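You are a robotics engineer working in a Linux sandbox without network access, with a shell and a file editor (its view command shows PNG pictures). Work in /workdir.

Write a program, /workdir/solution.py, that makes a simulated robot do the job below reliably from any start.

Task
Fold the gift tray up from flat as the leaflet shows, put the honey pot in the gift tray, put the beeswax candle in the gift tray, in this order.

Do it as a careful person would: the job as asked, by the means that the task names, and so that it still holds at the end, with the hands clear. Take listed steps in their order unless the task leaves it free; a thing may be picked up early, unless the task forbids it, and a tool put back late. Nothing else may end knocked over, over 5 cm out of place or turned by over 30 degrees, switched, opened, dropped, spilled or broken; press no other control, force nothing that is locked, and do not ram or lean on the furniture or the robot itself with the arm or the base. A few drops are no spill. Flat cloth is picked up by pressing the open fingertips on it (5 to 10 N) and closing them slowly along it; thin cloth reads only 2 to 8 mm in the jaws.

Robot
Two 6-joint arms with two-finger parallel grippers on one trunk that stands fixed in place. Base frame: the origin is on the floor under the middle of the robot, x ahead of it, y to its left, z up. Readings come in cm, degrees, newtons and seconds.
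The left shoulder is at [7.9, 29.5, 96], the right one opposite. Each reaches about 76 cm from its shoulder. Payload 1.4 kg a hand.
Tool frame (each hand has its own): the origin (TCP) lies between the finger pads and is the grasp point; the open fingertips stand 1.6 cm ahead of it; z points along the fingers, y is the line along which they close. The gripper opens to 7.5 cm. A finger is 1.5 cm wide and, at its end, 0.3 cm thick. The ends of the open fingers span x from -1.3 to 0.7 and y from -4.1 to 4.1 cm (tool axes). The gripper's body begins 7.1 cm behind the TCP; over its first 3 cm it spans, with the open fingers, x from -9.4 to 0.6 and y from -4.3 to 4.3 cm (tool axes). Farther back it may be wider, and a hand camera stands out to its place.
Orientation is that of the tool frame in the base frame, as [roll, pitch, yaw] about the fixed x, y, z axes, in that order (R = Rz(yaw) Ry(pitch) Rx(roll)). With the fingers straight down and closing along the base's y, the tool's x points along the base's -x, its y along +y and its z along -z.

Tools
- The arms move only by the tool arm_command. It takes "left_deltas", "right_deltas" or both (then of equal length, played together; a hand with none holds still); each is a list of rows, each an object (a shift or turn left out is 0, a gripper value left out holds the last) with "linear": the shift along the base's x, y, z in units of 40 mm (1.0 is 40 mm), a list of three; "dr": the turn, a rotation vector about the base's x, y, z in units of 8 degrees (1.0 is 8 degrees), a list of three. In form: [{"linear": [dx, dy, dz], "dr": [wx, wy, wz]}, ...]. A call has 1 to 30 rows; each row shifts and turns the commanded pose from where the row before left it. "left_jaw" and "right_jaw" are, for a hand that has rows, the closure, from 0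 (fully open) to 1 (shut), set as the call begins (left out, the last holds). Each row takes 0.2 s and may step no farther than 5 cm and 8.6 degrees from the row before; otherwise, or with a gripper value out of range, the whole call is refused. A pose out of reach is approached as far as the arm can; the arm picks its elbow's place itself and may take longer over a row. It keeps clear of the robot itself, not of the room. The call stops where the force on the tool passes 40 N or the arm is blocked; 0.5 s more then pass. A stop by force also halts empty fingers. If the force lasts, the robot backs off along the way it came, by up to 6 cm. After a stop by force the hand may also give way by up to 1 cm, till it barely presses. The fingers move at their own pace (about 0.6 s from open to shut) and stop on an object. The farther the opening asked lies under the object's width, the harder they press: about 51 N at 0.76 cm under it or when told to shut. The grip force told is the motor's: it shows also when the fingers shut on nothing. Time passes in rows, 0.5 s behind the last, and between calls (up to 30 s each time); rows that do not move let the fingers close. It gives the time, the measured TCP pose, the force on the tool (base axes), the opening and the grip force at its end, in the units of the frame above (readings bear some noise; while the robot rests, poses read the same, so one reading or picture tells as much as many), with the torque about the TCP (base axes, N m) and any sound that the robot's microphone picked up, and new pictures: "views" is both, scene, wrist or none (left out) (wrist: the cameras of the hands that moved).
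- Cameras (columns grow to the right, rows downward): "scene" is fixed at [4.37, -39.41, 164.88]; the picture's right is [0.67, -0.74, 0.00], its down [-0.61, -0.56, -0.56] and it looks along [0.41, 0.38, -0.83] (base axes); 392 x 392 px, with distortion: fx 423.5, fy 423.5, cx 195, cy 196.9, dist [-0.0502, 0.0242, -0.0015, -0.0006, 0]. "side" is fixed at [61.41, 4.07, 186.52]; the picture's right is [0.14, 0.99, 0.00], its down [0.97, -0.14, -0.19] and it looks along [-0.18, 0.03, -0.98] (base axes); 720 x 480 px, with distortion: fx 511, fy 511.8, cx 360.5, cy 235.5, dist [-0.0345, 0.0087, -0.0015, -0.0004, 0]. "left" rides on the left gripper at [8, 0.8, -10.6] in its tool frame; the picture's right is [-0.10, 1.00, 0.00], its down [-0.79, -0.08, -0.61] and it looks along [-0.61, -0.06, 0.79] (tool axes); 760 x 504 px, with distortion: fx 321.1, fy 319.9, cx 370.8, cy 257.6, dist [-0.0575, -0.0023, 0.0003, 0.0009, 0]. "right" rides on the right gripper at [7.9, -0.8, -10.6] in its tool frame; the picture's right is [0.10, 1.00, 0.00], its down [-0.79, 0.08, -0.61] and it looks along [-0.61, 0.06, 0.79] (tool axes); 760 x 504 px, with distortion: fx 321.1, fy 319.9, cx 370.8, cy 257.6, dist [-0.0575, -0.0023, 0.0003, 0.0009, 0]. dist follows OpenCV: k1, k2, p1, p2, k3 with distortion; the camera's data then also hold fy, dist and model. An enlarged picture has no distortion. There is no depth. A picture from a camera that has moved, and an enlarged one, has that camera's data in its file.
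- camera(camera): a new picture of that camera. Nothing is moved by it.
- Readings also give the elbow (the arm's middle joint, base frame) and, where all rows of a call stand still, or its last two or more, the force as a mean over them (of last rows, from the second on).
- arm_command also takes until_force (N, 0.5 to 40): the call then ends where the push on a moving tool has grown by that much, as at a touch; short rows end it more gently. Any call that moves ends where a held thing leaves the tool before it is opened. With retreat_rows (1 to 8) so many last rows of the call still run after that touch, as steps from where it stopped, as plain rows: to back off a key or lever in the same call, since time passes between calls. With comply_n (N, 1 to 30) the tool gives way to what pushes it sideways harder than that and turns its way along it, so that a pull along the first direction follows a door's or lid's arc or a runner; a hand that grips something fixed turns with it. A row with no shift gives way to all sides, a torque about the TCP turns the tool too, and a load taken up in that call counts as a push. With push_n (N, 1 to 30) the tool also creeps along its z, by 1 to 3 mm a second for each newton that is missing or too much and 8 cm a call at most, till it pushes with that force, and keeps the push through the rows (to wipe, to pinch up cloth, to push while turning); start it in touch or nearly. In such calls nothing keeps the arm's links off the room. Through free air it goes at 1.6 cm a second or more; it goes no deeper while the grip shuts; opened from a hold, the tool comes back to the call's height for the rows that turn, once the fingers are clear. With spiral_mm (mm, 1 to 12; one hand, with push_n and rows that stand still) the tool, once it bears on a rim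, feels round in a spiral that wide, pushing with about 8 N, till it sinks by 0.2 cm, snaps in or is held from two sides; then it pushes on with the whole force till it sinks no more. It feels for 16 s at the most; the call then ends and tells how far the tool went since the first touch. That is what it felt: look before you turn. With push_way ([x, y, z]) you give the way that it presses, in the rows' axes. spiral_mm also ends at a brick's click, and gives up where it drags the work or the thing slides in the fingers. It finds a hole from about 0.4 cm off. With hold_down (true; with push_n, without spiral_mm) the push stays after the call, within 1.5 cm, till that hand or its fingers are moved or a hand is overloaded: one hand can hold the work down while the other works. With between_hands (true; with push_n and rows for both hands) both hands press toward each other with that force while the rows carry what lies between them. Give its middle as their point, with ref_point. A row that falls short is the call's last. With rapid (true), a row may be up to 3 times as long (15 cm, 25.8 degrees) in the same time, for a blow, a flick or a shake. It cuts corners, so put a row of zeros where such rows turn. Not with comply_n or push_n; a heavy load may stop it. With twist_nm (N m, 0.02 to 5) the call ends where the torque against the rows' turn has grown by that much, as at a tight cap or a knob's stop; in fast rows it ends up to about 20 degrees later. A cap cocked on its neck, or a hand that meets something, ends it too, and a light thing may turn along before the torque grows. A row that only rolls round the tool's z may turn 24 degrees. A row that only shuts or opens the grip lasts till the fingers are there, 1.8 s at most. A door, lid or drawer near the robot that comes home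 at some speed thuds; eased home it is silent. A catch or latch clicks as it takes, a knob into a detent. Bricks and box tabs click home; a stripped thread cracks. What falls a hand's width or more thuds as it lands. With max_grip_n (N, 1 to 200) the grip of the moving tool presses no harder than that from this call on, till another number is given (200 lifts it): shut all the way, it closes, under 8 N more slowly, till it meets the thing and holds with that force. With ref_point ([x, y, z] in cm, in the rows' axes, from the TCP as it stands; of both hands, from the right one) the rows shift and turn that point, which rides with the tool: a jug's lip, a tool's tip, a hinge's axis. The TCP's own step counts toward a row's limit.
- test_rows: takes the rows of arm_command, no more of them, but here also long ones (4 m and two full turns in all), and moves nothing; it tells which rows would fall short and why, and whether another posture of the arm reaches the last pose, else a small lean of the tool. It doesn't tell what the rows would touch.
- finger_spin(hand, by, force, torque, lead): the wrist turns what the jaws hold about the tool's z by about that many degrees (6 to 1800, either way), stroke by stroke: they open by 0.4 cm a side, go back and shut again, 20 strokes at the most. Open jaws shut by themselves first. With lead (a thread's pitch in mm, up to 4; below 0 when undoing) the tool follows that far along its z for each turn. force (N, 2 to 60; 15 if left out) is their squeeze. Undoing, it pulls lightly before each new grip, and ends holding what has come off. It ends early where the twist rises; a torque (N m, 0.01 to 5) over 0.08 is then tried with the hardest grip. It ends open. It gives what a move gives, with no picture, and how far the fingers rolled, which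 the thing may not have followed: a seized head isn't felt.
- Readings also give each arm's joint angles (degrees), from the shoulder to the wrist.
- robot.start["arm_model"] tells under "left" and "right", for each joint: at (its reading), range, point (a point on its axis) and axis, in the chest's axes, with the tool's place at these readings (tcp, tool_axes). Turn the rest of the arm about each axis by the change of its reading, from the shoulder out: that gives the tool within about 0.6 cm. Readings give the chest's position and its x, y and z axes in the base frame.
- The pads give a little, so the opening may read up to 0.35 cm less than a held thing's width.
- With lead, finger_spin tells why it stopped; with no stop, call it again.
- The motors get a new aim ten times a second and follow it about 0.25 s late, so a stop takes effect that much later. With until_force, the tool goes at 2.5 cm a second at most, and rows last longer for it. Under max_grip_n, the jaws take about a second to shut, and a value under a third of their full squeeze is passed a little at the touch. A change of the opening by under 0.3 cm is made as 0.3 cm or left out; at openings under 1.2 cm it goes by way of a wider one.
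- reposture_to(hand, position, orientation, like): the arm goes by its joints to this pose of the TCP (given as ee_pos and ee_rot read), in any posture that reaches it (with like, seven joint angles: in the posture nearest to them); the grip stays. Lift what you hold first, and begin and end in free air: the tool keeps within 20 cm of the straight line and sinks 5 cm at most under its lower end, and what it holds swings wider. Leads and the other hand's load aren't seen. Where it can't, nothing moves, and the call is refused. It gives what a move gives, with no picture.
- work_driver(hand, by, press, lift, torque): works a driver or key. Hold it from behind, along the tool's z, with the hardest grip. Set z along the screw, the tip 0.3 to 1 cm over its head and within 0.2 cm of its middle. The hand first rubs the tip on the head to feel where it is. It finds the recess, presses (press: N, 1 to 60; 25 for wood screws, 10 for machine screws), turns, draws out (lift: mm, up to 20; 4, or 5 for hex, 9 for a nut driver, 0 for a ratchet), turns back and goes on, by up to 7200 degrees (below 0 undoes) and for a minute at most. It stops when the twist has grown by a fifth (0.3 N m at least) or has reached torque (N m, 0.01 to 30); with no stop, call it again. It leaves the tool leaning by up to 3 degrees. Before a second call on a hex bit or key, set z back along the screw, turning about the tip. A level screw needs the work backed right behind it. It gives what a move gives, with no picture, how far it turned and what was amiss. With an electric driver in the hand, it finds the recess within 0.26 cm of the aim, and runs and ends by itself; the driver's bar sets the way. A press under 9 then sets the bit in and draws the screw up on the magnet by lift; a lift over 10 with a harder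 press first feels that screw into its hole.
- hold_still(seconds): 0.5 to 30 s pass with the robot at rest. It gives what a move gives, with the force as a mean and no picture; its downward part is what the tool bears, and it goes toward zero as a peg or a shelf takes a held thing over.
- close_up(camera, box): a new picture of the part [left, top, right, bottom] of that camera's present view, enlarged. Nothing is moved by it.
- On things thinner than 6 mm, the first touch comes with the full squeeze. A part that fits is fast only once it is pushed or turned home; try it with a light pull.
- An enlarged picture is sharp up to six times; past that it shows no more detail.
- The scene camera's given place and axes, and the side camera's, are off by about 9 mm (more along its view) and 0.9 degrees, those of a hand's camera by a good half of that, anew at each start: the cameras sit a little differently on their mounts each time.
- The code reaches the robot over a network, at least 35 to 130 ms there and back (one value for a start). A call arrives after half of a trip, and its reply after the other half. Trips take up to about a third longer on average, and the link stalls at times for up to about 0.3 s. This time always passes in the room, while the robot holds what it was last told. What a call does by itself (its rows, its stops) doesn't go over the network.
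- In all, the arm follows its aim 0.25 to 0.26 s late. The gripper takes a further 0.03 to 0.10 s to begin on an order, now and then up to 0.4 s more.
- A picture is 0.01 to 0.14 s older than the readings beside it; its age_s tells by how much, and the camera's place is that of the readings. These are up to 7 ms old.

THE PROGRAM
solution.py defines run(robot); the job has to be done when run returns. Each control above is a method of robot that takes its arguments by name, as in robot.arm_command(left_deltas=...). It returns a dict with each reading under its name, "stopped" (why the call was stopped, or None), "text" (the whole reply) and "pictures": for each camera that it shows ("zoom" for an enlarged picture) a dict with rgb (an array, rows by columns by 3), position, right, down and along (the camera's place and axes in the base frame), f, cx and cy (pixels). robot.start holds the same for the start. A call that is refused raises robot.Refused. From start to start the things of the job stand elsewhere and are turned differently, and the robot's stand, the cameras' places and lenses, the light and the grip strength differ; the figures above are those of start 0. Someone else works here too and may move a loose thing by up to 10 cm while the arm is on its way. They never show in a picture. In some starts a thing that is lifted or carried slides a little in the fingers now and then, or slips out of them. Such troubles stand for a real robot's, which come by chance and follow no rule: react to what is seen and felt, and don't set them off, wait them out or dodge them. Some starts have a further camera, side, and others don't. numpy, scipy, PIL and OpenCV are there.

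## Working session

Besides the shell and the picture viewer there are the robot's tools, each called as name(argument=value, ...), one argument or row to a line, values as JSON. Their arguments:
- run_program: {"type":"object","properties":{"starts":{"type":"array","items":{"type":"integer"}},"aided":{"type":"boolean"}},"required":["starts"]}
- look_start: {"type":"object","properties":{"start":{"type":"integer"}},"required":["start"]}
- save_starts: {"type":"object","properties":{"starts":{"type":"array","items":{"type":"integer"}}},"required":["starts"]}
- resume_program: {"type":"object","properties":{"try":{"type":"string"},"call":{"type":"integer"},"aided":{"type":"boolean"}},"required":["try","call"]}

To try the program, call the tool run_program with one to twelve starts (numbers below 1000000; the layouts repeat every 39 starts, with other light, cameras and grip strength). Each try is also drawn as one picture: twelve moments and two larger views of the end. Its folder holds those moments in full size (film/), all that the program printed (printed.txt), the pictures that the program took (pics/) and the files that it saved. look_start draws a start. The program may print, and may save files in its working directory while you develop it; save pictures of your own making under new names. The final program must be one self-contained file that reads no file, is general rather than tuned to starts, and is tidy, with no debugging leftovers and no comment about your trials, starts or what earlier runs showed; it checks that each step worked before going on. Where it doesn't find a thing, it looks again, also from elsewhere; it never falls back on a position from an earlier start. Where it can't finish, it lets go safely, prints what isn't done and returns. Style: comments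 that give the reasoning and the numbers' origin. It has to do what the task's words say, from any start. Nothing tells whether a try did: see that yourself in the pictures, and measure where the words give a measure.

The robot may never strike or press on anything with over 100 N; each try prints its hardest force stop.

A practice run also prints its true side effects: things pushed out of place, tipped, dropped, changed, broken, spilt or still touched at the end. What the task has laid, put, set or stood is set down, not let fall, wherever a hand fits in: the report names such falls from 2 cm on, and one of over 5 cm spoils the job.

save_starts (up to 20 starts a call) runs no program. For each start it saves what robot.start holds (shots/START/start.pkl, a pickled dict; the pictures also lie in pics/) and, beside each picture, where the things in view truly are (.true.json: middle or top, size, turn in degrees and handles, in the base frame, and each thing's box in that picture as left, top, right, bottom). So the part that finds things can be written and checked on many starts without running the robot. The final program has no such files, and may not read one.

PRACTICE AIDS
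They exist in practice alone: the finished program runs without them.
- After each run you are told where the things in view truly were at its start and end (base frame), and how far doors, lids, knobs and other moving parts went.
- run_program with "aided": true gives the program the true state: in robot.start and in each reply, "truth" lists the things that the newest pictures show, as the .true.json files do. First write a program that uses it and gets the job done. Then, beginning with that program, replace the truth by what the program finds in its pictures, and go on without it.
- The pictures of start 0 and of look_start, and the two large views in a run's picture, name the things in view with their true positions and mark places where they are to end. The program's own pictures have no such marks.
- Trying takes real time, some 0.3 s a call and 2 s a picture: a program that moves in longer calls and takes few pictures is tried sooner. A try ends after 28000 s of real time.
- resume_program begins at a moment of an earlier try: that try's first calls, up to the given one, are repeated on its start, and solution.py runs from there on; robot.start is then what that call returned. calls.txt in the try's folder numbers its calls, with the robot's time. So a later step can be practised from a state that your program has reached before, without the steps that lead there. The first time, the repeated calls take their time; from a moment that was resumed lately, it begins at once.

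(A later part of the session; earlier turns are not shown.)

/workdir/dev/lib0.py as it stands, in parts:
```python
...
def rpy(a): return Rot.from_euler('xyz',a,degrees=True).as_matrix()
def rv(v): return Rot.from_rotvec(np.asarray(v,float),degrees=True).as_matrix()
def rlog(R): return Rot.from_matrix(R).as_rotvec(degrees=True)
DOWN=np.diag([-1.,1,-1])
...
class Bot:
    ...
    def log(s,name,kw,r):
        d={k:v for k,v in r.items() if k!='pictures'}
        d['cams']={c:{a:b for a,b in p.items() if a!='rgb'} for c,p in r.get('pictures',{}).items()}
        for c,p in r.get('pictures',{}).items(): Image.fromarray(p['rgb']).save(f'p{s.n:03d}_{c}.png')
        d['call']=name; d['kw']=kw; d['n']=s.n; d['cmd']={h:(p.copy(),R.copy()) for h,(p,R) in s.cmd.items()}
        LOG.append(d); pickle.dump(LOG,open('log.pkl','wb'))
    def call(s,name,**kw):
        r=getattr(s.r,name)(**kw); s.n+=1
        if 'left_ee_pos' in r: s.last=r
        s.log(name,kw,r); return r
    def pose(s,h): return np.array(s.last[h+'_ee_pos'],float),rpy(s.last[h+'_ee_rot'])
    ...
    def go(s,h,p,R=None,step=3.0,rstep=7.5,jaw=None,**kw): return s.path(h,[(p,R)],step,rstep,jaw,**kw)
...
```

run_program(
  starts=[37],
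  aided=true,
)

```text
start 37: the program ran to its end; ended at 46 s after 47 calls; force stops 0; side effects: none; picture: runs/004_start37/film.png
truly, at the start (base frame, cm): gift tray middle [46.7, 0.9, 74.1], turned -97.0 degrees; honey pot middle [49.7, 31.0, 77.2], turned -93.0 degrees; gift tray inside top [47.1, 0.8, 74.3], turned -97.0 degrees; beeswax candle middle [53.0, -33.7, 76.7], turned -105.0 degrees; gift tray left front ear middle [39.9, 12.7, 74.1], turned to -0.0 degrees (shut 90.0, open 0.0); gift tray front wall middle [38.5, 1.9, 74.1], turned to -0.0 degrees (shut 90.0, open 0.0); gift tray left outer wall middle [48.1, 12.3, 74.1], turned to 0.0 degrees (shut 90.0, open 0.0); gift tray left wall top middle [48.5, 15.2, 74.1], turned to -0.0 degrees (shut 90.0, open 0.0); gift tray left inner wall middle [48.8, 18.1, 74.1], turned to -0.0 degrees (shut 90.0, open 0.0); gift tray right front ear middle [37.3, -9.0, 74.1], turned to -0.0 degrees (shut 90.0, open 0.0); gift tray left back ear middle [56.1, 10.8, 74.1], turned to 0.0 degrees (shut 90.0, open 0.0); gift tray right outer wall middle [45.3, -10.6, 74.1], turned to 0.0 degrees (shut 90.0, open 0.0); gift tray back wall middle [55.0, -0.1, 74.1], turned to -0.0 degrees (shut 90.0, open 0.0); gift tray right wall top middle [45.0, -13.5, 74.1], turned to -0.0 degrees (shut 90.0, open 0.0); gift tray right inner wall middle [44.6, -16.4, 74.1], turned to -0.0 degrees (shut 90.0, open 0.0); gift tray right back ear middle [53.5, -11.0, 74.1], turned to -0.0 degrees (shut 90.0, open 0.0)
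truly, at the end (base frame, cm): gift tray middle [46.6, 0.8, 74.2], turned -97.0 degrees; honey pot middle [49.7, 31.0, 77.2], turned -93.0 degrees; gift tray inside top [47.0, 0.7, 74.3], turned -97.0 degrees; beeswax candle middle [53.0, -33.7, 76.7], turned -105.0 degrees; gift tray left front ear middle [39.9, 12.7, 74.2], turned to -0.0 degrees (shut 90.0, open 0.0); gift tray left outer wall middle [48.1, 12.2, 74.2], turned to 0.0 degrees (shut 90.0, open 0.0); gift tray left wall top middle [48.5, 15.2, 74.2], turned to -0.0 degrees (shut 90.0, open 0.0); gift tray left inner wall middle [48.8, 18.1, 74.2], turned to -0.0 degrees (shut 90.0, open 0.0); gift tray front wall middle [38.4, 1.8, 74.2], turned to 0.0 degrees (shut 90.0, open 0.0); gift tray left back ear middle [56.1, 10.6, 74.1], turned to 0.0 degrees (shut 90.0, open 0.0); gift tray back wall middle [54.9, -0.3, 74.1], turned to -0.0 degrees (shut 90.0, open 0.0); gift tray right front ear middle [37.1, -9.0, 74.2], turned to 0.0 degrees (shut 90.0, open 0.0); gift tray right outer wall middle [45.1, -10.6, 74.2], turned to 0.0 degrees (shut 90.0, open 0.0); gift tray right wall top middle [44.8, -13.6, 74.2], turned to -0.0 degrees (shut 90.0, open 0.0); gift tray right back ear middle [53.3, -11.1, 74.1], turned to -0.0 degrees (shut 90.0, open 0.0); gift tray right inner wall middle [44.4, -16.5, 74.2], turned to -0.0 degrees (shut 90.0, open 0.0)
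truly, parts that move: gift tray left front ear turns from 90 (shut) to 0 (open) degrees: -0 at the start, -0.2 to -0 on the way, -0 at the end; gift tray front wall turns from 90 (shut) to 0 (open) degrees: -0 at the start, -0 to -0 on the way, 0 at the end; gift tray left outer wall turns from 90 (shut) to 0 (open) degrees: 0 at the start, 0 to 0 on the way, 0 at the end; gift tray left wall top turns from 90 (shut) to 0 (open) degrees: -0 at the start, -0 to -0 on the way, -0 at the end; gift tray left inner wall turns from 90 (shut) to 0 (open) degrees: -0 at the start, -0 to -0 on the way, -0 at the end; gift tray right front ear turns from 90 (shut) to 0 (open) degrees: -0 at the start, -0 to -0 on the way, 0 at the end; gift tray left back ear turns from 90 (shut) to 0 (open) degrees: 0 at the start, 0 to 0 on the way, 0 at the end; gift tray right outer wall turns from 90 (shut) to 0 (open) degrees: 0 at the start, 0 to 0 on the way, 0 at the end
2] err [-6.59 13.33 -0.18] [-0.4 -0.7  0.6] F [-6.5, 3.4, 17.4] gap 0.0 
35 down l t 36.7 p [39.42 13.33 75.58] err [-6.58 13.33  0.18] [-0.4 -0.5  0.6] F [-4.9, 4.4, 16.1] gap 0.0 
36 down l t 37.5 p [39.43 13.33 75.54] err [-6.57 13.33  0.54] [-0.3 -0.3  0.5] F [-5.1, 3.6, 18.7] gap 0.0 
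37 down l t 38.2 p [39.44 13.33 75.52] err [-6.56 13.33  0.92] [-0.3 -0.2  0.4] F [-6.1, 3.4, 22.1] gap 0.0 
38 down l t 39.0 p [39.42 13.29 75.49] err [-6.58 13.29  1.29] [-0.2 -0.   0.4] F [-4.8, 3.2, 24.8] gap 0.0 
39 down l t 39.8 p [39.43 13.29 75.46] err [-6.57 13.29  1.66] [-0.2  0.1  0.3] F [-5.0, 4.1, 23.9] gap 0.0 
40 down l t 40.5 p [39.43 13.3  75.44] err [-6.57 13.3   2.04] [-0.1  0.3  0.2] F [-4.0, 4.8, 24.8] gap 0.0 
42  l t 41.8 p [39.46 13.33 75.83] err [-6.54 13.33 -3.17] [-0.3  0.1  0.2] F [4.1, -2.9, 2.8] gap 0.0 
43 uf l t 43.2 p [39.44 13.34 75.85] err [-6.56 13.34  3.85] [-0.3  0.1  0.2] F [2.4, 0.4, 2.3] gap 0.0 stopped in row 4 (left hand): the force on the tool changed by as much as was asked; the commanded pose now lies on the row's line, as far along as the tool got
clock: 43.2
left_ee_pos: [39.44, 13.34, 75.85]
left_ee_rot: [-179.7, -0.1, -179.8]
left_force: [2.4, 0.4, 2.3]
left_wrist_torque: [-0.03, -0.05, 0.02]
left_finger_gap: 0.0
left_finger_force: 35.4
left_joint angles: [23.6, 45.4, 0.0, 93.9, 40.7, 89.7, 23.8]
left_elbow: [25.1, 21.72, 114.49]
right_ee_pos: [34.57, -34.96, 98.26]
right_ee_rot: [180.0, -0.2, -179.8]
right_force: [-0.5, -0.8, -0.2]
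right_wrist_torque: [0.04, 0.0, -0.04]
right_finger_gap: 7.5
right_finger_force: 0.0
right_joint angles: [-8.6, 13.6, 0.0, 88.8, 77.8, 90.0, -8.7]
right_elbow: [14.09, -31.2, 121.7]
left joints allow a turn about the tool's z of: [150.0, -90.0]
chest position: [-0.02, 0.01, 96.01]
chest axes: [[1.0, 0.0, 0.0001], [0.0, 1.0, 0.0], [-0.0001, 0.0, 1.0]]
stopped in row 4 (left hand): the force on the tool changed by as much as was asked; the commanded pose now lies on the row's line, as far along as the tool got
44 zero l t 44.0 p [39.45 13.32 75.87] err [-6.55 13.32  3.87] [-0.3 -0.   0.2] F [6.1, -2.2, 2.0] gap 0.0 
45 up3 l t 44.7 p [39.34 13.4  77.66] err [-6.66 13.4   2.66] [-0.4 -0.2  0.2] F [2.2, -0.1, -1.3] gap 0.0 
46 up10 l t 46.1 p [39.5  13.35 87.41] err [-6.5  13.35  2.41] [-0.4 -0.1  0.1] F [-0.1, 1.0, -2.6] gap 7.5 
left hand would fall short: row 1 (row 1: joint 4 at its end (1 is at the shoulder); short by 29.8 cm and 0.0 degrees; no clear posture reaches the last pose from here)
```

```bash
cd /workdir; d=$(ls -d runs/* | tail -1); echo $d; cut -c1-260 $d/printed.txt
```

```text
runs/004_start37
taken
dict_keys(['stopped', 'text', 'taken', 'truth', 'pictures'])
2  r t 2.7 p [ 34.19 -35.08  98.04] err [-0.81 -0.08  0.04] [0.1 0.8 1.1] F [-5.9, 0.0, -3.3] gap 7.5 
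3  l t 4.3 p [45.23 14.67 95.14] err [ 0.23 -0.33  0.14] [-1.  -1.6  0.8] F [-9.1, 4.2, -2.9] gap 7.5 
clock: 4.3
left_ee_pos: [45.23, 14.67, 95.14]
left_ee_rot: [-179.0, 1.6, -179.2]
left_force: [-9.1, 4.2, -2.9]
left_wrist_torque: [-0.06, -0.03, 0.05]
left_finger_gap: 7.5
left_finger_force: 0.0
left_joint angles: [19.2, 44.9, 0.0, 48.3, 84.9, 89.6, 20.0]
left_elbow: [25.5, 23.22, 114.71]
right_ee_pos: [34.26, -34.96, 98.1]
right_ee_rot: [179.9, -0.7, -179.9]
right_force: [-5.9, -0.3, -2.6]
right_wrist_torque: [0.03, -0.01, 0.04]
right_finger_gap: 7.5
right_finger_force: 0.1
right_joint angles: [-8.6, 13.3, 0.0, 89.6, 77.7, 90.0, -8.8]
right_elbow: [13.98, -31.2, 121.68]
left joints allow a turn about the tool's z of: [140.0, -100.0]
chest position: [0.0, 0.01, 96.01]
chest axes: [[1.0, 0.0, -0.0001], [0.0, 1.0, 0.0], [0.0001, 0.0, 1.0]]
True
4 zero l t 5.3 p [44.79 14.88 95.39] err [-0.21 -0.12  0.39] [-0.6 -0.6  0.5] F [-9.3, 3.0, -4.0] gap 7.5 
5 zero l t 6.1 p [44.8  14.88 95.39] err [-0.2  -0.12  0.39] [-0.6 -0.6  0.5] F [-10.0, 3.2, -3.2] gap 7.5 
6 zero l t 6.8 p [44.8  14.88 95.39] err [-0.2  -0.12  0.39] [-0.6 -0.6  0.5] F [-9.3, 4.2, -3.3] gap 7.5 
True 16
7 +1mm l t 7.6 p [45.09 14.84 95.63] err [-0.01 -0.26  0.53] [-0.8 -1.2  0.4] F [-10.5, 3.4, -3.4] gap 7.5 
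8 +1mm l t 8.4 p [45.24 14.81 95.65] err [ 0.04 -0.39  0.45] [-0.9 -1.5  0.3] F [-11.1, 3.2, -4.4] gap 7.5 
9 +1mm l t 9.1 p [45.36 14.81 95.68] err [ 0.06 -0.49  0.38] [-1.  -1.6  0.2] F [-10.0, 2.0, -3.9] gap 7.5 
10 +1mm l t 9.9 p [45.46 14.93 95.68] err [ 0.06 -0.47  0.28] [-1.  -1.7  0.4] F [-1.5, -0.3, -0.8] gap 7.5 
11 +1mm l t 10.7 p [45.48 14.96 95.68] err [-0.02 -0.54  0.18] [-1.  -1.8  0.4] F [-1.8, -0.7, -0.6] gap 7.5 
12 +1mm l t 11.4 p [45.47 14.98 95.67] err [-0.13 -0.62  0.07] [-1.  -1.7  0.4] F [-3.9, -0.3, -1.5] gap 7.5 
13 -1mm l t 12.2 p [45.47 14.98 95.67] err [-0.03 -0.52  0.17] [-1.  -1.7  0.4] F [-3.8, 1.0, -0.5] gap 7.5 
14 -1mm l t 13.0 p [45.45 14.98 95.57] err [ 0.05 -0.42  0.17] [-0.9 -1.6  0.4] F [4.2, -2.0, 2.2] gap 7.5 
15 -1mm l t 13.7 p [45.33 14.99 95.45] err [ 0.03 -0.31  0.15] [-0.8 -1.2  0.4] F [4.6, -2.5, 2.4] gap 7.5 
16 -1mm l t 14.5 p [45.09 14.98 95.2 ] err [-0.11 -0.22  0.  ] [-0.6 -0.6  0.3] F [4.2, -1.6, 1.7] gap 7.5 
17 -1mm l t 15.2 p [44.76 15.01 94.8 ] err [-0.34 -0.09 -0.3 ] [-0.3  0.3  0.2] F [6.7, -2.7, 2.6] gap 7.5 
18 -1mm l t 16.0 p [44.67 15.   94.48] err [-0.33  0.   -0.52] [-0.2  0.6  0.2] F [8.0, -2.4, 3.0] gap 7.5 
20  l t 17.1 p [45.94 13.15 94.99] err [-6.06 13.15  2.99] [-1.2 -2.4 -0.5] F [-10.0, 2.8, -4.3] gap 0.0 
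22  l t 18.4 p [45.95 13.11 94.89] err [-6.05 13.11 -3.11] [-1.3 -2.3 -0.2] F [-2.3, 1.6, -1.5] gap 0.0 
23  l t 20.6 p [38.75 13.71 83.79] err [-7.25 13.71 -4.21] [0.8 2.4 2.4] F [6.8, -3.2, -1.3] gap 0.0 
24  l t 22.7 p [39.21 13.6  83.92] err [-6.79 13.6  -4.08] [0.6 1.7 2.6] F [6.0, -3.4, -0.6] gap 0.0 
25  l t 27.1 p [38.92 13.02 83.92] err [-7.08 13.02 -4.08] [ 0.3  1.1 -2.8] F [5.6, -3.6, -1.2] gap 0.0 
26  l t 29.5 p [38.98 13.48 76.06] err [-7.02 13.48 -2.94] [-0.1 -0.   1.4] F [-3.5, 3.1, 1.1] gap 0.0 
27 down l t 30.6 p [39.29 13.39 75.93] err [-6.71 13.39 -2.67] [-0.4 -0.8  0.9] F [-3.7, 1.5, 2.3] gap 0.0 
28 down l t 31.3 p [39.38 13.35 75.8 ] err [-6.62 13.35 -2.4 ] [-0.5 -1.   0.9] F [-3.9, 1.6, 3.4] gap 0.0 
29 down l t 32.1 p [39.38 13.35 75.76] err [-6.62 13.35 -2.04] [-0.5 -1.   0.8] F [-4.2, 2.9, 6.0] gap 0.0 
30 down l t 32.9 p [39.39 13.33 75.73] err [-6.61 13.33 -1.67] [-0.5 -1.   0.8] F [-4.5, 2.8, 8.7] gap 0.0 
31 down l t 33.6 p [39.39 13.33 75.7 ] err [-6.61 13.33 -1.3 ] [-0.5 -0.9  0.8] F [-5.4, 2.6, 11.4] gap 0.0 
32 down l t 34.4 p [39.38 13.36 75.67] err [-6.62 13.36 -0.93] [-0.5 -0.9  0.7] F [-5.9, 2.7, 11.8] gap 0.0 
33 down l t 35.1 p [39.39 13.35 75.64] err [-6.61 13.35 -0.56] [-0.4 -0.8  0.7] F [-4.2, 2.7, 13.7] gap 0.0 
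34 down l t 35.9 p [39.41 13.33 75.62] err [-6.59 13.33 -0.18] [-0.4 -0.7  0.6] F [-6.5, 3.4, 17.4] gap 0.0 
35 down l t 36.7 p [39.42 13.33 75.58] err [-6.58 13.33  0.18] [-0.4 -0.5  0.6] F [-4.9, 4.4, 16.1] gap 0.0 
36 down l t 37.5 p [39.43 13.33 75.54] err [-6.57 13.33  0.54] [-0.3 -0.3  0.5] F [-5.1, 3.6, 18.7] gap 0.0 
37 down l t 38.2 p [39.44 13.33 75.52] err [-6.56 13.33  0.92] [-0.3 -0.2  0.4] F [-6.1, 3.4, 22.1] gap 0.0 
38 down l t 39.0 p [39.42 13.29 75.49] err [-6.58 13.29  1.29] [-0.2 -0.   0.4] F [-4.8, 3.2, 24.8] gap 0.0 
39 down l t 39.8 p [39.43 13.29 75.46] err [-6.57 13.29  1.66] [-0.2  0.1  0.3] F [-5.0, 4.1, 23.9] gap 0.0 
40 down l t 40.5 p [39.43 13.3  75.44] err [-6.57 13.3   2.04] [-0.1  0.3  0.2] F [-4.0, 4.8, 24.8] gap 0.0 
42  l t 41.8 p [39.46 13.33 75.83] err [-6.54 13.33 -3.17] [-0.3  0.1  0.2] F [4.1, -2.9, 2.8] gap 0.0 
43 uf l t 43.2 p [39.44 13.34 75.85] err [-6.56 13.34  3.85] [-0.3  0.1  0.2] F [2.4, 0.4, 2.3] gap 0.0 stopped in row 4 (left hand): the force on the tool changed by as much as was asked; the commanded pose now lies on the row's line, as far along as the tool
clock: 43.2
left_ee_pos: [39.44, 13.34, 75.85]
left_ee_rot: [-179.7, -0.1, -179.8]
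left_force: [2.4, 0.4, 2.3]
left_wrist_torque: [-0.03, -0.05, 0.02]
left_finger_gap: 0.0
left_finger_force: 35.4
left_joint angles: [23.6, 45.4, 0.0, 93.9, 40.7, 89.7, 23.8]
left_elbow: [25.1, 21.72, 114.49]
right_ee_pos: [34.57, -34.96, 98.26]
right_ee_rot: [180.0, -0.2, -179.8]
right_force: [-0.5, -0.8, -0.2]
right_wrist_torque: [0.04, 0.0, -0.04]
right_finger_gap: 7.5
right_finger_force: 0.0
right_joint angles: [-8.6, 13.6, 0.0, 88.8, 77.8, 90.0, -8.7]
right_elbow: [14.09, -31.2, 121.7]
left joints allow a turn about the tool's z of: [150.0, -90.0]
chest position: [-0.02, 0.01, 96.01]
chest axes: [[1.0, 0.0, 0.0001], [0.0, 1.0, 0.0], [-0.0001, 0.0, 1.0]]
stopped in row 4 (left hand): the force on the tool changed by as much as was asked; the commanded pose now lies on the row's line, as far along as the tool got
44 zero l t 44.0 p [39.45 13.32 75.87] err [-6.55 13.32  3.87] [-0.3 -0.   0.2] F [6.1, -2.2, 2.0] gap 0.0 
45 up3 l t 44.7 p [39.34 13.4  77.66] err [-6.66 13.4   2.66] [-0.4 -0.2  0.2] F [2.2, -0.1, -1.3] gap 0.0 
46 up10 l t 46.1 p [39.5  13.35 87.41] err [-6.5  13.35  2.41] [-0.4 -0.1  0.1] F [-0.1, 1.0, -2.6] gap 7.5 
left hand would fall short: row 1 (row 1: joint 4 at its end (1 is at the shoulder); short by 29.8 cm and 0.0 degrees; no clear posture reaches the last pose from here)
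```

```bash
cd /workdir; python3 -c "
import pickle
L=pickle.load(open('runs/004_start37/log.pkl','rb'))
for n in (20,22):
    d=L[n]; t=d['text'].split('\n'); print(n,[l for l in t if not l.startswith(('right','left_ee','left_f','left_w','chest'))]); print([k for k in d if not k.startswith(('left_','right_'))])
"; python3 -c "
from PIL import Image
d='/workdir/runs/004_start37/'
a=Image.open(d+'p019_zoom.png');b=Image.open(d+'p021_zoom.png');c=Image.open(d+'p041_left.png');e=Image.open(d+'p022_left.png')
m=Image.new('RGB',(1520,1008));m.paste(a,(0,0));m.paste(b,(760,0));m.paste(c,(0,504));m.paste(e,(760,504));m.save('/workdir/v.png')"; ls runs/004_start37/film
```

```text
20 ['clock: 17.1', 'left_joint angles: [20.7, 48.3, 0.0, 42.7, 86.3, 89.7, 20.3]', 'left_elbow: [26.29, 22.3, 113.61]', 'left hand out of reach, approached as far as the arm can: row 1 (row 1: joint 4 at its end (1 is at the shoulder); short by 0.9 cm and 0.0 degrees)', "left joints allow a turn about the tool's z of: [140.0, -100.0]"]
['stopped', 'text', 'clock', 'left hand out of reach, approached as far as the arm can', "left joints allow a turn about the tool's z of", 'chest position', 'chest axes', 'truth', 'cams', 'call', 'kw', 'n', 'cmd']
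22 ['clock: 18.4', 'left_joint angles: [20.7, 48.5, 0.0, 42.5, 86.4, 89.6, 20.5]', 'left_elbow: [26.39, 22.29, 113.52]', 'left hand out of reach, approached as far as the arm can: row 1 (row 1: joint 4 at its end (1 is at the shoulder); short by 2.7 cm and 0.0 degrees)', "left joints allow a turn about the tool's z of: [140.0, -100.0]"]
['stopped', 'text', 'clock', 'left hand out of reach, approached as far as the arm can', "left joints allow a turn about the tool's z of", 'chest position', 'chest axes', 'truth', 'cams', 'call', 'kw', 'n', 'cmd']
00_0s.png
01_5s.png
02_11s.png
03_11s.png
04_16s.png
05_23s.png
06_30s.png
07_35s.png
08_41s.png
09_41s.png
10_46s.png
11_46s.png
```

View /workdir/v.png

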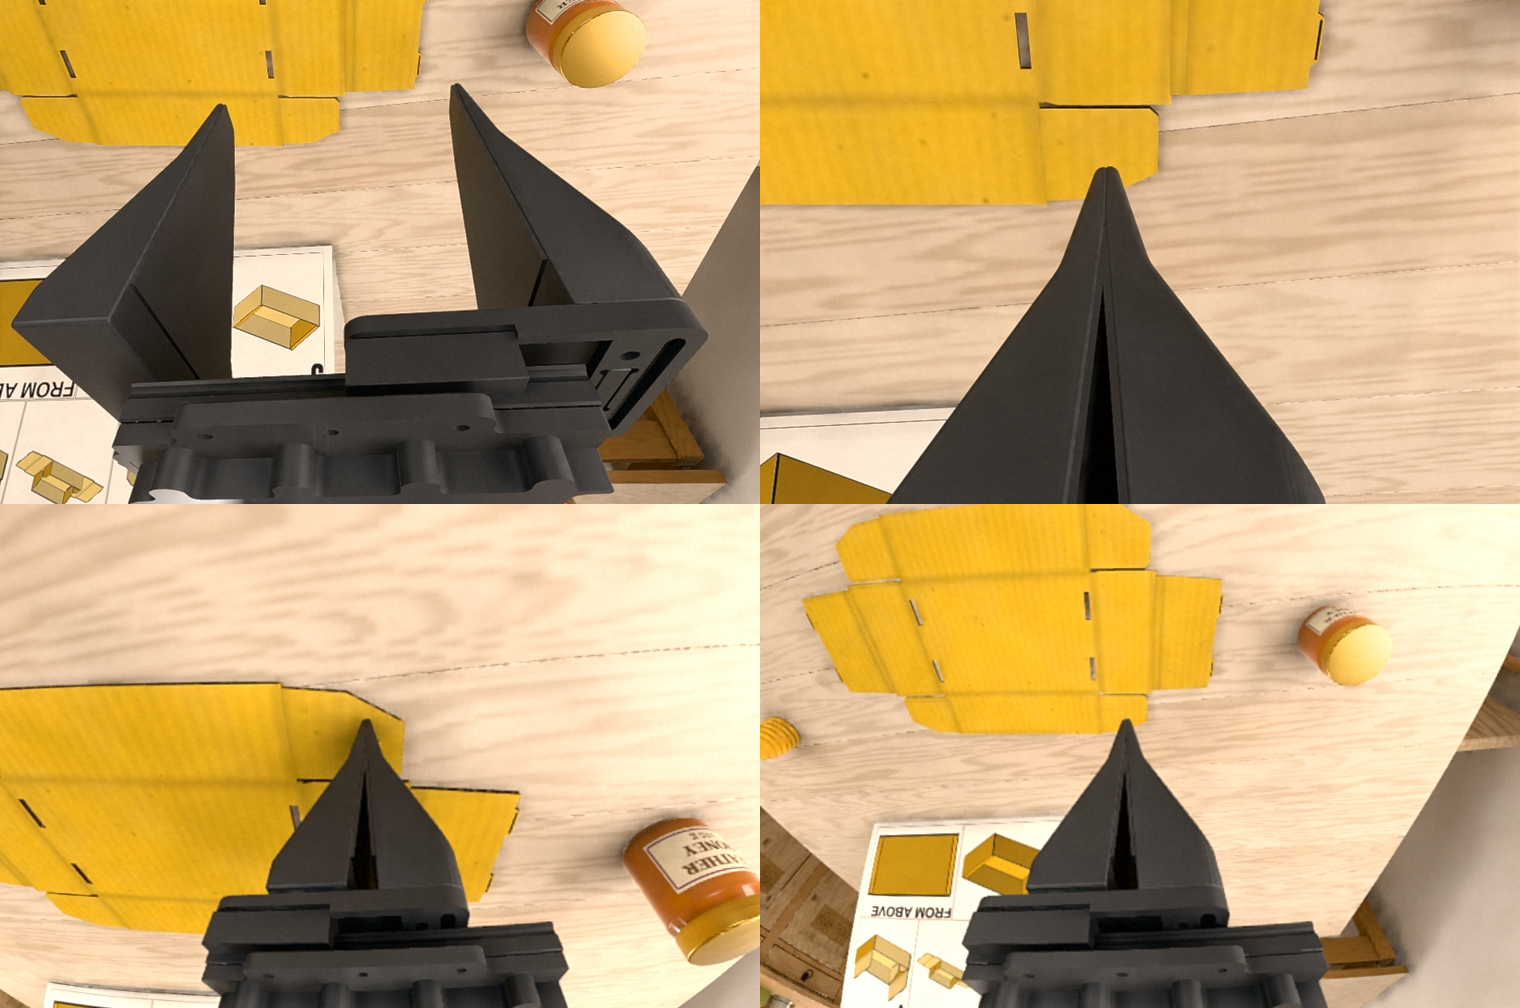

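```bash
cd /workdir; cat > dev/kin.py <<'E'
class Kin:
    def __init__(s,m,chest):
        s.at=np.array(m['at']); s.pt=np.array(m['point'])+chest; s.ax=np.array(m['axis']); s.rng=np.array(m['range'])
        s.tcp=np.array(m['tcp'])+chest; s.R=Rot.from_matrix(np.array(m['tool_axes']).T).as_matrix()
    def fk(s,q,all=False):
        R=np.eye(3); t=np.zeros(3); pts=[]; axs=[]
        for i in (0,1,3,4,5,6):
            pts.append(R@s.pt[i]+t); axs.append(R@s.ax[i])
            Q=rv(s.ax[i]/np.linalg.norm(s.ax[i])*(q[i]-s.at[i])); t=t+R@(s.pt[i]-Q@s.pt[i]); R=R@Q
        if all: return R@s.tcp+t,R@s.R,np.array(pts),np.array(axs)
        return R@s.tcp+t,R@s.R
E
cat > t.py <<'E'
exec(open('dev/lib0.py').read()); exec(open('dev/kin.py').read())
np.set_printoptions(precision=2,suppress=True)
L=pickle.load(open('runs/004_start37/log.pkl','rb'))
for h in('left','right'):
    K=Kin(L[0]['arm_model'][h],np.array([0,0,96.]))
    for q in ([0,0,0,90,90,90,0],[10,0,0,90,90,90,0],[0,10,0,90,90,90,0],[0,0,0,100,90,90,0],[0,0,0,90,80,90,0],[0,0,0,90,90,100,0],[0,0,0,90,90,90,10]):
        p,R,pts,axs=K.fk(np.array(q,float),True)
        print(h,q,p,'z',R[:,2],'x',R[:,0])
        if q==[0,0,0,90,90,90,0]: print(pts,axs)
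K=Kin(L[0]['arm_model']['left'],np.array([0,0,96.]))
for n in (3,20,23,24,25,26,40):
    p,R=K.fk(np.array(L[n]['left_joint angles'])); print(n,p-L[n]['left_ee_pos'],rlog(R@rpy(L[n]['left_ee_rot']).T))
c=L[19]['cams']['zoom']; print(c); P=np.array(L[18]['left_ee_pos']);R=rpy(L[18]['left_ee_rot'])
o=R.T@(c['position']-P); print(o,R.T@c['right'],R.T@c['down'],R.T@c['along'])
def bp(u,v,y):
    d=R.T@(c['along']+c['right']*(u-c['cx'])/c['f']+c['down']*(v-c['cy'])/c['f']); return o+d*(y-o[1])/d[1]
for uv in [(457,85),(500,165),(540,235),(577,303),(451,95),(455,170),(478,310)]: print('R',uv,bp(*uv,3.75))
for uv in [(222,104),(180,190),(135,283),(107,320),(233,130),(234,200),(231,375)]: print('L',uv,bp(*uv,-3.75))
E
python3 t.py
```

```text
left [0, 0, 0, 90, 90, 90, 0] [ 28.1   30.   104.37] z [ 0. -0. -1.] x [-1. -0. -0.]
[[  6.    30.    91.91]
 [  8.01  30.    96.  ]
 [  8.    29.99 122.4 ]
 [ 32.5   30.   128.4 ]
 [ 36.45  30.   121.  ]
 [ 32.5   30.   117.47]] [[ 0.  0. -1.]
 [-0.  1.  0.]
 [-0.  1.  0.]
 [-0.  1.  0.]
 [ 1.  0.  0.]
 [-0.  0.  1.]]
left [10, 0, 0, 90, 90, 90, 0] [ 27.77  26.16 104.37] z [ 0. -0. -1.] x [-0.98  0.17 -0.  ]
left [0, 10, 0, 90, 90, 90, 0] [ 29.25  30.   100.75] z [-0.17 -0.   -0.98] x [-0.98 -0.    0.17]
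left [0, 0, 0, 100, 90, 90, 0] [ 24.67  30.   101.15] z [-0.17 -0.   -0.98] x [-0.98 -0.    0.17]
left [0, 0, 0, 90, 80, 90, 0] [ 32.34  30.   103.97] z [ 0.17 -0.   -0.98] x [-0.98 -0.   -0.17]
left [0, 0, 0, 90, 90, 100, 0] [ 28.1   32.88 104.62] z [ 0.    0.17 -0.98] x [-1. -0. -0.]
left [0, 0, 0, 90, 90, 90, 10] [ 28.17  29.23 104.37] z [ 0. -0. -1.] x [-0.98 -0.17 -0.  ]
right [0, 0, 0, 90, 90, 90, 0] [ 28.1  -30.   104.37] z [ 0.  0. -1.] x [-1.  0. -0.]
[[  6.   -30.    91.91]
 [  8.   -30.    96.  ]
 [  8.   -30.   122.4 ]
 [ 32.5  -30.   128.39]
 [ 36.45 -30.   121.  ]
 [ 32.5  -30.   117.46]] [[ 0.  0.  1.]
 [-0.  1.  0.]
 [-0.  1.  0.]
 [-0.  1. -0.]
 [-1. -0. -0.]
 [ 0.  0. -1.]]
right [10, 0, 0, 90, 90, 90, 0] [ 27.76 -26.17 104.37] z [ 0.  0. -1.] x [-0.98 -0.17 -0.  ]
right [0, 10, 0, 90, 90, 90, 0] [ 29.24 -30.   100.75] z [-0.17  0.   -0.98] x [-0.98  0.    0.17]
right [0, 0, 0, 100, 90, 90, 0] [ 24.66 -30.   101.15] z [-0.17  0.   -0.98] x [-0.98  0.    0.17]
right [0, 0, 0, 90, 80, 90, 0] [ 32.34 -30.   103.97] z [ 0.17  0.   -0.98] x [-0.98  0.   -0.17]
right [0, 0, 0, 90, 90, 100, 0] [ 28.1  -32.89 104.62] z [ 0.   -0.17 -0.98] x [-1.  0. -0.]
right [0, 0, 0, 90, 90, 90, 10] [ 28.16 -29.24 104.37] z [ 0.  0. -1.] x [-0.98  0.17 -0.  ]
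3 [-0.01 -0.05  0.05] [-0.03 -0.05  0.01]
20 [ 0.02  0.02 -0.04] [-0.02 -0.03  0.12]
23 [ 0.02 -0.02  0.01] [ 0.07 -0.05 -0.01]
24 [-0.03  0.01  0.01] [-0.01  0.07  0.  ]
25 [-0.03 -0.03  0.01] [-0.    0.04  0.01]
26 [-0.05 -0.01 -0.03] [0.   0.04 0.  ]
40 [ 0.03 -0.   -0.01] [-0.01 -0.04  0.  ]
{'position': array([ 36.87,  15.81, 105.2 ]), 'right': array([ 0.1,  1. , -0. ]), 'down': array([ 0.79, -0.07,  0.6 ]), 'along': array([ 0.6 , -0.06, -0.8 ]), 'f': 414.1, 'cx': 341.8, 'cy': 148.3, 'age_s': 0.024}
[  7.91   0.8  -10.64] [-0.1  1.  -0. ] [-0.79 -0.08 -0.61] [-0.61 -0.06  0.79]
R (457, 85) [1.28 3.75 0.71]
R (500, 165) [ 1.61  3.75 -3.54]
R (540, 235) [ 1.86  3.75 -5.77]
R (577, 303) [ 1.97  3.75 -7.17]
R (451, 95) [0.53 3.75 1.37]
R (455, 170) [-1.67  3.75  0.08]
R (478, 310) [-3.9   3.75 -3.79]
L (222, 104) [ 1.24 -3.75  0.87]
L (180, 190) [ 1.42 -3.75 -3.36]
L (135, 283) [ 1.53 -3.75 -6.01]
L (107, 320) [ 1.81 -3.75 -6.91]
L (233, 130) [ 0.04 -3.75  1.1 ]
L (234, 200) [-1.54 -3.75 -0.73]
L (231, 375) [-4.59 -3.75 -5.02]
```

```bash
cd /workdir; cat > dev/kin.py <<'E'
def ori(cam_az,tilt=0,tilt_az=0):
    a=np.radians(tilt_az)
    return rv(tilt*np.array([np.sin(a),-np.cos(a),0]))@rv([0,0,cam_az-180])@DOWN
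LIM=np.array([[-148,173],[-88,118],[2,175],[-88,88],[2,178],[-118,118]],float)
def ik(h,p,R):
    """returns joints, margin (deg; negative = not reachable), points"""
    s=1 if h=='left' else -1
    W=np.array(p,float)-R@[4.4,0,16.63]
    psi=np.degrees(np.arctan2(W[1]-30*s,W[0]-6))
    phi,a,b=Rot.from_matrix(rv([0,0,-psi])@R@DOWN.T).as_euler('YXZ',degrees=True)
    r=np.hypot(W[0]-6,W[1]-30*s)-2+7.4*np.sin(np.radians(phi)); z=W[2]-96+7.4*np.cos(np.radians(phi))
    d=np.hypot(r,z); L1,L2=26.4,25.224
    if d>L1+L2: return None,-(d-L1-L2)*5
    q2=np.degrees(np.arctan2(r,z)-np.arccos((L1*L1+d*d-L2*L2)/(2*L1*d)))
    q4=180-np.degrees(np.arccos((L1*L1+L2*L2-d*d)/(2*L1*L2)))+13.76
    q=np.array([-s*psi,q2,q4,phi-q2-q4+180,90+s*a,s*b])
    m=min(np.min(q-LIM[:,0]),np.min(LIM[:,1]-q),q4-13.76)
    return q,m
TIP=np.array([0.3,0,1.6])
def truth(b):
    return {t['name'].replace('gift tray ',''):t for t in b.last.get('truth',[])}
def angs(b):
    T=truth(b); g=T.get('gift tray')
    f=lambda n: ('%.0f'%T[n]['now']) if n in T else '?'
    return (f"c{g['centre']} {g['yaw']} t{g['tilt']}" if g else '')+f" F{f('front wall')} B{f('back wall')} | L e{f('left front ear')},{f('left back ear')} w{f('left outer wall')},{f('left wall top')},{f('left inner wall')} | R e{f('right front ear')},{f('right back ear')} w{f('right outer wall')},{f('right wall top')},{f('right inner wall')}"
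E
cat > t.py <<'E'
exec(open('dev/lib0.py').read()); exec(open('dev/kin.py').read())
np.set_printoptions(precision=1,suppress=True)
L=pickle.load(open('runs/004_start37/log.pkl','rb'))
for n in (3,20,24,25,26):
  for h in('left','right'):
    print(L[n][h+'_joint angles'],ik(h,L[n][h+'_ee_pos'],rpy(L[n][h+'_ee_rot'])))
for tilt in (0,15,30,45):
  print('tilt toward -y',tilt)
  for y in (20,10,0,-10):
    row=[]
    for x in (25,35,45,50,55,60,65):
        R=ori(180,tilt,-90); q,m=ik('left',np.array([x,y,74])-R@TIP,R); row.append(int(m))
    print(y,row)
E
python3 t.py
```

```text
[19.2, 44.9, 0.0, 48.3, 84.9, 89.6, 20.0] (array([19.1, 44.9, 48.3, 84.9, 89.6, 19.9]), np.float64(3.1188844725401594))
[-8.6, 13.3, 0.0, 89.6, 77.7, 90.0, -8.8] (array([-8.6, 13.4, 89.5, 77.8, 90. , -8.7]), np.float64(10.165081566217026))
[20.7, 48.3, 0.0, 42.7, 86.3, 89.7, 20.3] (array([20.7, 48.4, 42.4, 86.5, 89.7, 20.2]), np.float64(1.4801669043266656))
[-8.6, 13.4, 0.0, 89.3, 77.7, 90.0, -8.7] (array([-8.6, 13.4, 89.3, 77.7, 90. , -8.8]), np.float64(10.266798609843931))
[31.7, 34.3, 0.0, 92.6, 54.9, 89.5, -55.7] (array([ 31.7,  34.3,  92.6,  54.8,  89.5, -55.7]), np.float64(33.15069963429164))
[-8.6, 13.5, 0.0, 89.2, 77.7, 90.0, -8.7] (array([-8.6, 13.4, 89.2, 77.7, 89.9, -8.8]), np.float64(10.32114296039886))
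[21.2, 32.7, 0.0, 95.2, 53.3, 89.9, 63.4] (array([21.2, 32.7, 95.2, 53.3, 89.9, 63.3]), np.float64(34.7272530138421))
[-8.6, 13.5, 0.0, 89.1, 77.7, 90.0, -8.7] (array([-8.5, 13.5, 89.1, 77.7, 90. , -8.7]), np.float64(10.295363157339423))
[23.7, 44.2, 0.0, 95.7, 40.1, 89.9, 25.1] (array([23.7, 44.2, 95.6, 40.2, 89.9, 25.1]), np.float64(47.82926478339874))
[-8.6, 13.5, 0.0, 89.1, 77.7, 90.0, -8.7] (array([-8.5, 13.6, 88.9, 77.8, 90. , -8.7]), np.float64(10.244526211268763))
tilt toward -y 0
20 [36, 56, 41, 29, -5, -30, -54]
10 [50, 51, 34, 18, -18, -42, -66]
0 [52, 40, 15, -18, -39, -62, -84]
-10 [38, 20, -28, -47, -67, -87, -108]
tilt toward -y 15
20 [31, 57, 46, 35, -1, -26, -51]
10 [39, 62, 45, 33, -8, -33, -57]
0 [56, 58, 39, -2, -24, -47, -71]
-10 [60, 48, -6, -27, -48, -69, -91]
tilt toward -y 30
20 [30, 56, 47, 36, 0, -25, -50]
10 [32, 58, 54, 42, -1, -26, -51]
0 [44, 62, 55, 34, -12, -36, -60]
-10 [61, 65, 35, -9, -31, -53, -76]
tilt toward -y 45
20 [33, 43, 43, 34, -2, -27, -52]
10 [28, 44, 43, 43, 14, -23, -48]
0 [35, 48, 46, 46, -3, -27, -52]
-10 [51, 54, 51, 23, -17, -41, -64]
```

```bash
cd /workdir; cat >> dev/kin.py <<'E'
def tipgo(b,h,p,R,tip=TIP,**kw):
    q=np.array(p,float)-R@tip
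    m=ik(h,q,R)[1]
    if m<2: print('MARGIN',h,p,m)
    return b.go(h,q,R,**kw)
def tipof(b,h,tip=TIP):
    p,R=b.pose(h); return p+R@tip
class Tray:
    def __init__(s,b):
        g=truth(b)['gift tray']; s.c=np.array(g['centre'][:2]); a=g['yaw']%180
        s.a=a; s.u=np.array([np.cos(np.radians(a)),np.sin(np.radians(a))]); s.v=np.array([s.u[1],-s.u[0]])
    # u: along the tray toward the robot's left, v: away from the robot
    def P(s,u,v,z): return np.r_[s.c+u*s.u+v*s.v,74+z]
    def L(s,p): d=p[:2]-s.c; return np.round([d@s.u,d@s.v,p[2]-74],2)
def rep(b,T,h,tag='',tip=TIP):
    p,R=b.pose(h); c,C=b.cmd[h]
    s=b.last['stopped'] or ''
    s+=' '.join(f'{k}={v}' for k,v in b.last.items() if 'reach' in k or 'sound' in k or 'heard' in k)
    print(b.n,tag,h[0],'cmd',T.L(c+C@tip),'at',T.L(p+R@tip),'F',b.last[h+'_force'],angs(b),s)
E
cat > dev/e2.py <<'E'
def run(robot):
    b=Bot(robot); T=Tray(b)
    b.call('camera',camera='side')
    Rr=ori(225,35,80)
    tipgo(b,'right',T.P(-4,0,8),Rr,jaw=1); rep(b,T,'right')
    tipgo(b,'right',T.P(-4,0,1.5),Rr,step=1.5); rep(b,T,'right')
    tipgo(b,'right',T.P(-4,0,-1.5),Rr,step=0.7); rep(b,T,'right')
    Rl=ori(T.a,20,T.a-90)
    tipgo(b,'left',T.P(5,-12.5,8),Rl,jaw=1); rep(b,T,'left')
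    tipgo(b,'left',T.P(5,-12.5,1.5),Rl,step=1.5); rep(b,T,'left')
    tipgo(b,'left',T.P(5,-12.5,-0.3),Rl,step=0.5,views='both'); rep(b,T,'left')
    for v in (-11.5,-10.8,-10.2):
        tipgo(b,'left',T.P(5,v,-0.3),Rl,step=0.5); rep(b,T,'left')
    b.call('camera',camera='left')
    for th in (5,10,15,20,30,40,50,60,70,80,90,100,110):
        t=np.radians(th); r=4.55
        tipgo(b,'left',T.P(5,-5.65-r*np.cos(t),r*np.sin(t)),Rl,step=0.5); rep(b,T,'left',th)
    b.call('camera',camera='left'); b.call('camera',camera='side')
    tipgo(b,'left',T.P(5,-12,6),Rl,step=1,views='both'); rep(b,T,'left')
    b.call('hold_still',seconds=10); rep(b,T,'left')
    b.call('hold_still',seconds=30); rep(b,T,'left')
E
cat dev/lib0.py dev/kin.py dev/e2.py > solution.py
```

```text
(no output)
```

run_program(
  starts=[37],
  aided=true,
)

```text
start 37: the program ran to its end; ended at 74 s after 29 calls; force stops 0; side effects: gift tray is still touched; picture: runs/005_start37/film.png
truly, at the start (base frame, cm): gift tray middle [46.7, 0.9, 74.1], turned -97.0 degrees; honey pot middle [49.7, 31.0, 77.2], turned -93.0 degrees; gift tray inside top [47.1, 0.8, 74.3], turned -97.0 degrees; beeswax candle middle [53.0, -33.7, 76.7], turned -105.0 degrees; gift tray left front ear middle [39.9, 12.7, 74.1], turned to -0.0 degrees (shut 90.0, open 0.0); gift tray front wall middle [38.5, 1.9, 74.1], turned to -0.0 degrees (shut 90.0, open 0.0); gift tray left outer wall middle [48.1, 12.3, 74.1], turned to 0.0 degrees (shut 90.0, open 0.0); gift tray left wall top middle [48.5, 15.2, 74.1], turned to -0.0 degrees (shut 90.0, open 0.0); gift tray left inner wall middle [48.8, 18.1, 74.1], turned to -0.0 degrees (shut 90.0, open 0.0); gift tray right front ear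 middle [37.3, -9.0, 74.1], turned to -0.0 degrees (shut 90.0, open 0.0); gift tray left back ear middle [56.1, 10.8, 74.1], turned to 0.0 degrees (shut 90.0, open 0.0); gift tray right outer wall middle [45.3, -10.6, 74.1], turned to 0.0 degrees (shut 90.0, open 0.0); gift tray back wall middle [55.0, -0.1, 74.1], turned to -0.0 degrees (shut 90.0, open 0.0); gift tray right wall top middle [45.0, -13.5, 74.1], turned to -0.0 degrees (shut 90.0, open 0.0); gift tray right inner wall middle [44.6, -16.4, 74.1], turned to -0.0 degrees (shut 90.0, open 0.0); gift tray right back ear middle [53.5, -11.0, 74.1], turned to -0.0 degrees (shut 90.0, open 0.0)
truly, at the end (base frame, cm): gift tray middle [46.9, 1.2, 74.1], turned -97.0 degrees; honey pot middle [49.7, 31.0, 77.2], turned -93.0 degrees; gift tray inside top [47.3, 1.1, 74.3], turned -97.0 degrees; beeswax candle middle [53.0, -33.7, 76.7], turned -105.0 degrees; gift tray right outer wall middle [45.4, -10.2, 74.2], turned to 0.0 degrees (shut 90.0, open 0.0); gift tray right back ear middle [53.6, -10.7, 74.2], turned to 0.0 degrees (shut 90.0, open 0.0); gift tray back wall middle [55.2, 0.1, 74.2], turned to 0.0 degrees (shut 90.0, open 0.0); gift tray right wall top middle [45.0, -13.2, 74.2], turned to -0.0 degrees (shut 90.0, open 0.0); gift tray front wall middle [38.7, 2.3, 74.1], turned to 0.0 degrees (shut 90.0, open 0.0); gift tray left front ear middle [40.2, 13.1, 74.2], turned to 0.0 degrees (shut 90.0, open 0.0); gift tray right front ear middle [37.4, -8.6, 74.2], turned to 0.0 degrees (shut 90.0, open 0.0); gift tray right inner wall middle [44.7, -16.1, 74.2], turned to -0.0 degrees (shut 90.0, open 0.0); gift tray left outer wall middle [48.4, 12.6, 74.1], turned to 0.0 degrees (shut 90.0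, open 0.0); gift tray left wall top middle [48.8, 15.6, 74.2], turned to -0.0 degrees (shut 90.0, open 0.0); gift tray left back ear middle [56.4, 11.0, 74.2], turned to 0.0 degrees (shut 90.0, open 0.0); gift tray left inner wall middle [49.2, 18.5, 74.2], turned to -0.0 degrees (shut 90.0, open 0.0)
truly, parts that move: gift tray left front ear turns from 90 (shut) to 0 (open) degrees: -0 at the start, -0 to -0 on the way, 0 at the end; gift tray front wall turns from 90 (shut) to 0 (open) degrees: -0 at the start, -0 to -0 on the way, 0 at the end; gift tray left outer wall turns from 90 (shut) to 0 (open) degrees: 0 at the start, 0 to 0 on the way, 0 at the end; gift tray left wall top turns from 90 (shut) to 0 (open) degrees: -0 at the start, -0 to -0 on the way, -0 at the end; gift tray left inner wall turns from 90 (shut) to 0 (open) degrees: -0 at the start, -0 to -0 on the way, -0 at the end; gift tray right front ear turns from 90 (shut) to 0 (open) degrees: -0 at the start, -0 to -0 on the way, 0 at the end; gift tray left back ear turns from 90 (shut) to 0 (open) degrees: 0 at the start, 0 to 0 on the way, 0 at the end; gift tray right outer wall turns from 90 (shut) to 0 (open) degrees: 0 at the start, 0 to 0 on the way, 0 at the end
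d [  5.  -10.2  -0.3] at [  4.89 -11.93   0.34] F [-10.0, 3.5, 8.8] c[46.8, 1.1, 74.1] -97.0 t0 F0 B0 | L e0,-0 w0,-0,-0 | R e0,0 w0,-0,-0 
12 5 l cmd [  5.   -10.18   0.4 ] at [  5.18 -11.07   0.52] F [-4.8, 2.8, 1.6] c[46.9, 1.1, 74.1] -97.0 t0 F0 B0 | L e0,0 w0,-0,-0 | R e0,0 w0,-0,-0 
13 10 l cmd [  5.   -10.13   0.79] at [  5.18 -11.04   0.55] F [-4.4, 3.4, 0.6] c[46.9, 1.1, 74.1] -97.0 t0 F0 B0 | L e0,0 w0,-0,-0 | R e0,0 w0,-0,-0 
14 15 l cmd [  5.   -10.04   1.18] at [  5.17 -10.94   0.65] F [-3.0, 2.8, -1.5] c[46.9, 1.1, 74.1] -97.0 t0 F-0 B0 | L e0,0 w0,-0,-0 | R e0,0 w0,-0,-0 
15 20 l cmd [ 5.   -9.93  1.56] at [  4.94 -10.62   0.87] F [-3.1, 1.6, -1.0] c[46.9, 1.1, 74.1] -97.0 t0 F-0 B0 | L e0,0 w0,-0,-0 | R e0,0 w0,-0,-0 
16 30 l cmd [ 5.   -9.59  2.28] at [  5.05 -10.3    1.22] F [-2.2, 1.0, -3.0] c[46.9, 1.1, 74.1] -97.0 t0 F-0 B0 | L e0,0 w0,-0,-0 | R e0,0 w0,-0,-0 
17 40 l cmd [ 5.   -9.14  2.92] at [  5.25 -10.03   1.57] F [-0.6, 0.4, -3.3] c[46.9, 1.1, 74.1] -97.0 t0 F-0 B0 | L e0,0 w0,-0,-0 | R e0,0 w0,-0,-0 
18 50 l cmd [ 5.   -8.57  3.49] at [ 5.32 -9.51  2.  ] F [-0.5, 0.1, -3.6] c[46.9, 1.1, 74.1] -97.0 t0 F-0 B0 | L e0,0 w0,-0,-0 | R e0,0 w0,-0,-0 
19 60 l cmd [ 5.   -7.92  3.94] at [ 5.22 -8.6   2.7 ] F [-1.1, -0.1, -2.8] c[46.9, 1.1, 74.1] -97.0 t0 F-0 B0 | L e0,0 w0,-0,-0 | R e0,0 w0,-0,-0 
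20 70 l cmd [ 5.   -7.21  4.28] at [ 5.1  -7.77  3.36] F [-2.5, 0.7, -1.3] c[46.9, 1.1, 74.1] -97.0 t0 F0 B0 | L e0,0 w0,-0,-0 | R e0,0 w0,-0,-0 
21 80 l cmd [ 5.   -6.44  4.48] at [ 5.01 -6.8   4.07] F [-3.5, 2.5, -0.5] c[46.9, 1.1, 74.1] -97.0 t0 F0 B0 | L e0,0 w0,-0,-0 | R e0,0 w0,-0,-0 
22 90 l cmd [ 5.   -5.65  4.55] at [ 4.92 -5.78  4.76] F [-3.7, 3.5, 0.5] c[46.9, 1.1, 74.1] -97.0 t0 F0 B0 | L e0,0 w0,-0,-0 | R e0,0 w0,-0,-0 
23 100 l cmd [ 5.   -4.86  4.48] at [ 4.88 -4.94  5.03] F [-5.1, 3.9, 1.2] c[46.9, 1.1, 74.1] -97.0 t0 F0 B0 | L e0,0 w0,-0,-0 | R e0,0 w0,-0,-0 
24 110 l cmd [ 5.   -4.09  4.28] at [ 4.94 -4.17  4.88] F [-6.0, 3.8, 1.5] c[46.9, 1.1, 74.1] -97.0 t0 F0 B0 | L e0,0 w0,-0,-0 | R e0,0 w0,-0,-0 
27  l cmd [  5. -12.   6.] at [  5.12 -12.03   5.34] F [3.9, -3.9, -2.0] c[46.9, 1.1, 74.1] -97.0 t0 F0 B0 | L e0,0 w0,-0,-0 | R e0,0 w0,-0,-0 
28  l cmd [  5. -12.   6.] at [  5.18 -12.16   5.37] F [3.7, -3.8, -1.8] c[46.9, 1.2, 74.1] -97.0 t0 F0 B0 | L e0,0 w0,-0,-0 | R e0,0 w0,-0,-0 
29  l cmd [  5. -12.   6.] at [  5.2  -12.23   5.41] F [2.5, -1.9, -1.3] c[46.9, 1.2, 74.1] -97.0 t0 F0 B0 | L e0,0 w0,-0,-0 | R e0,0 w0,-0,-0
```

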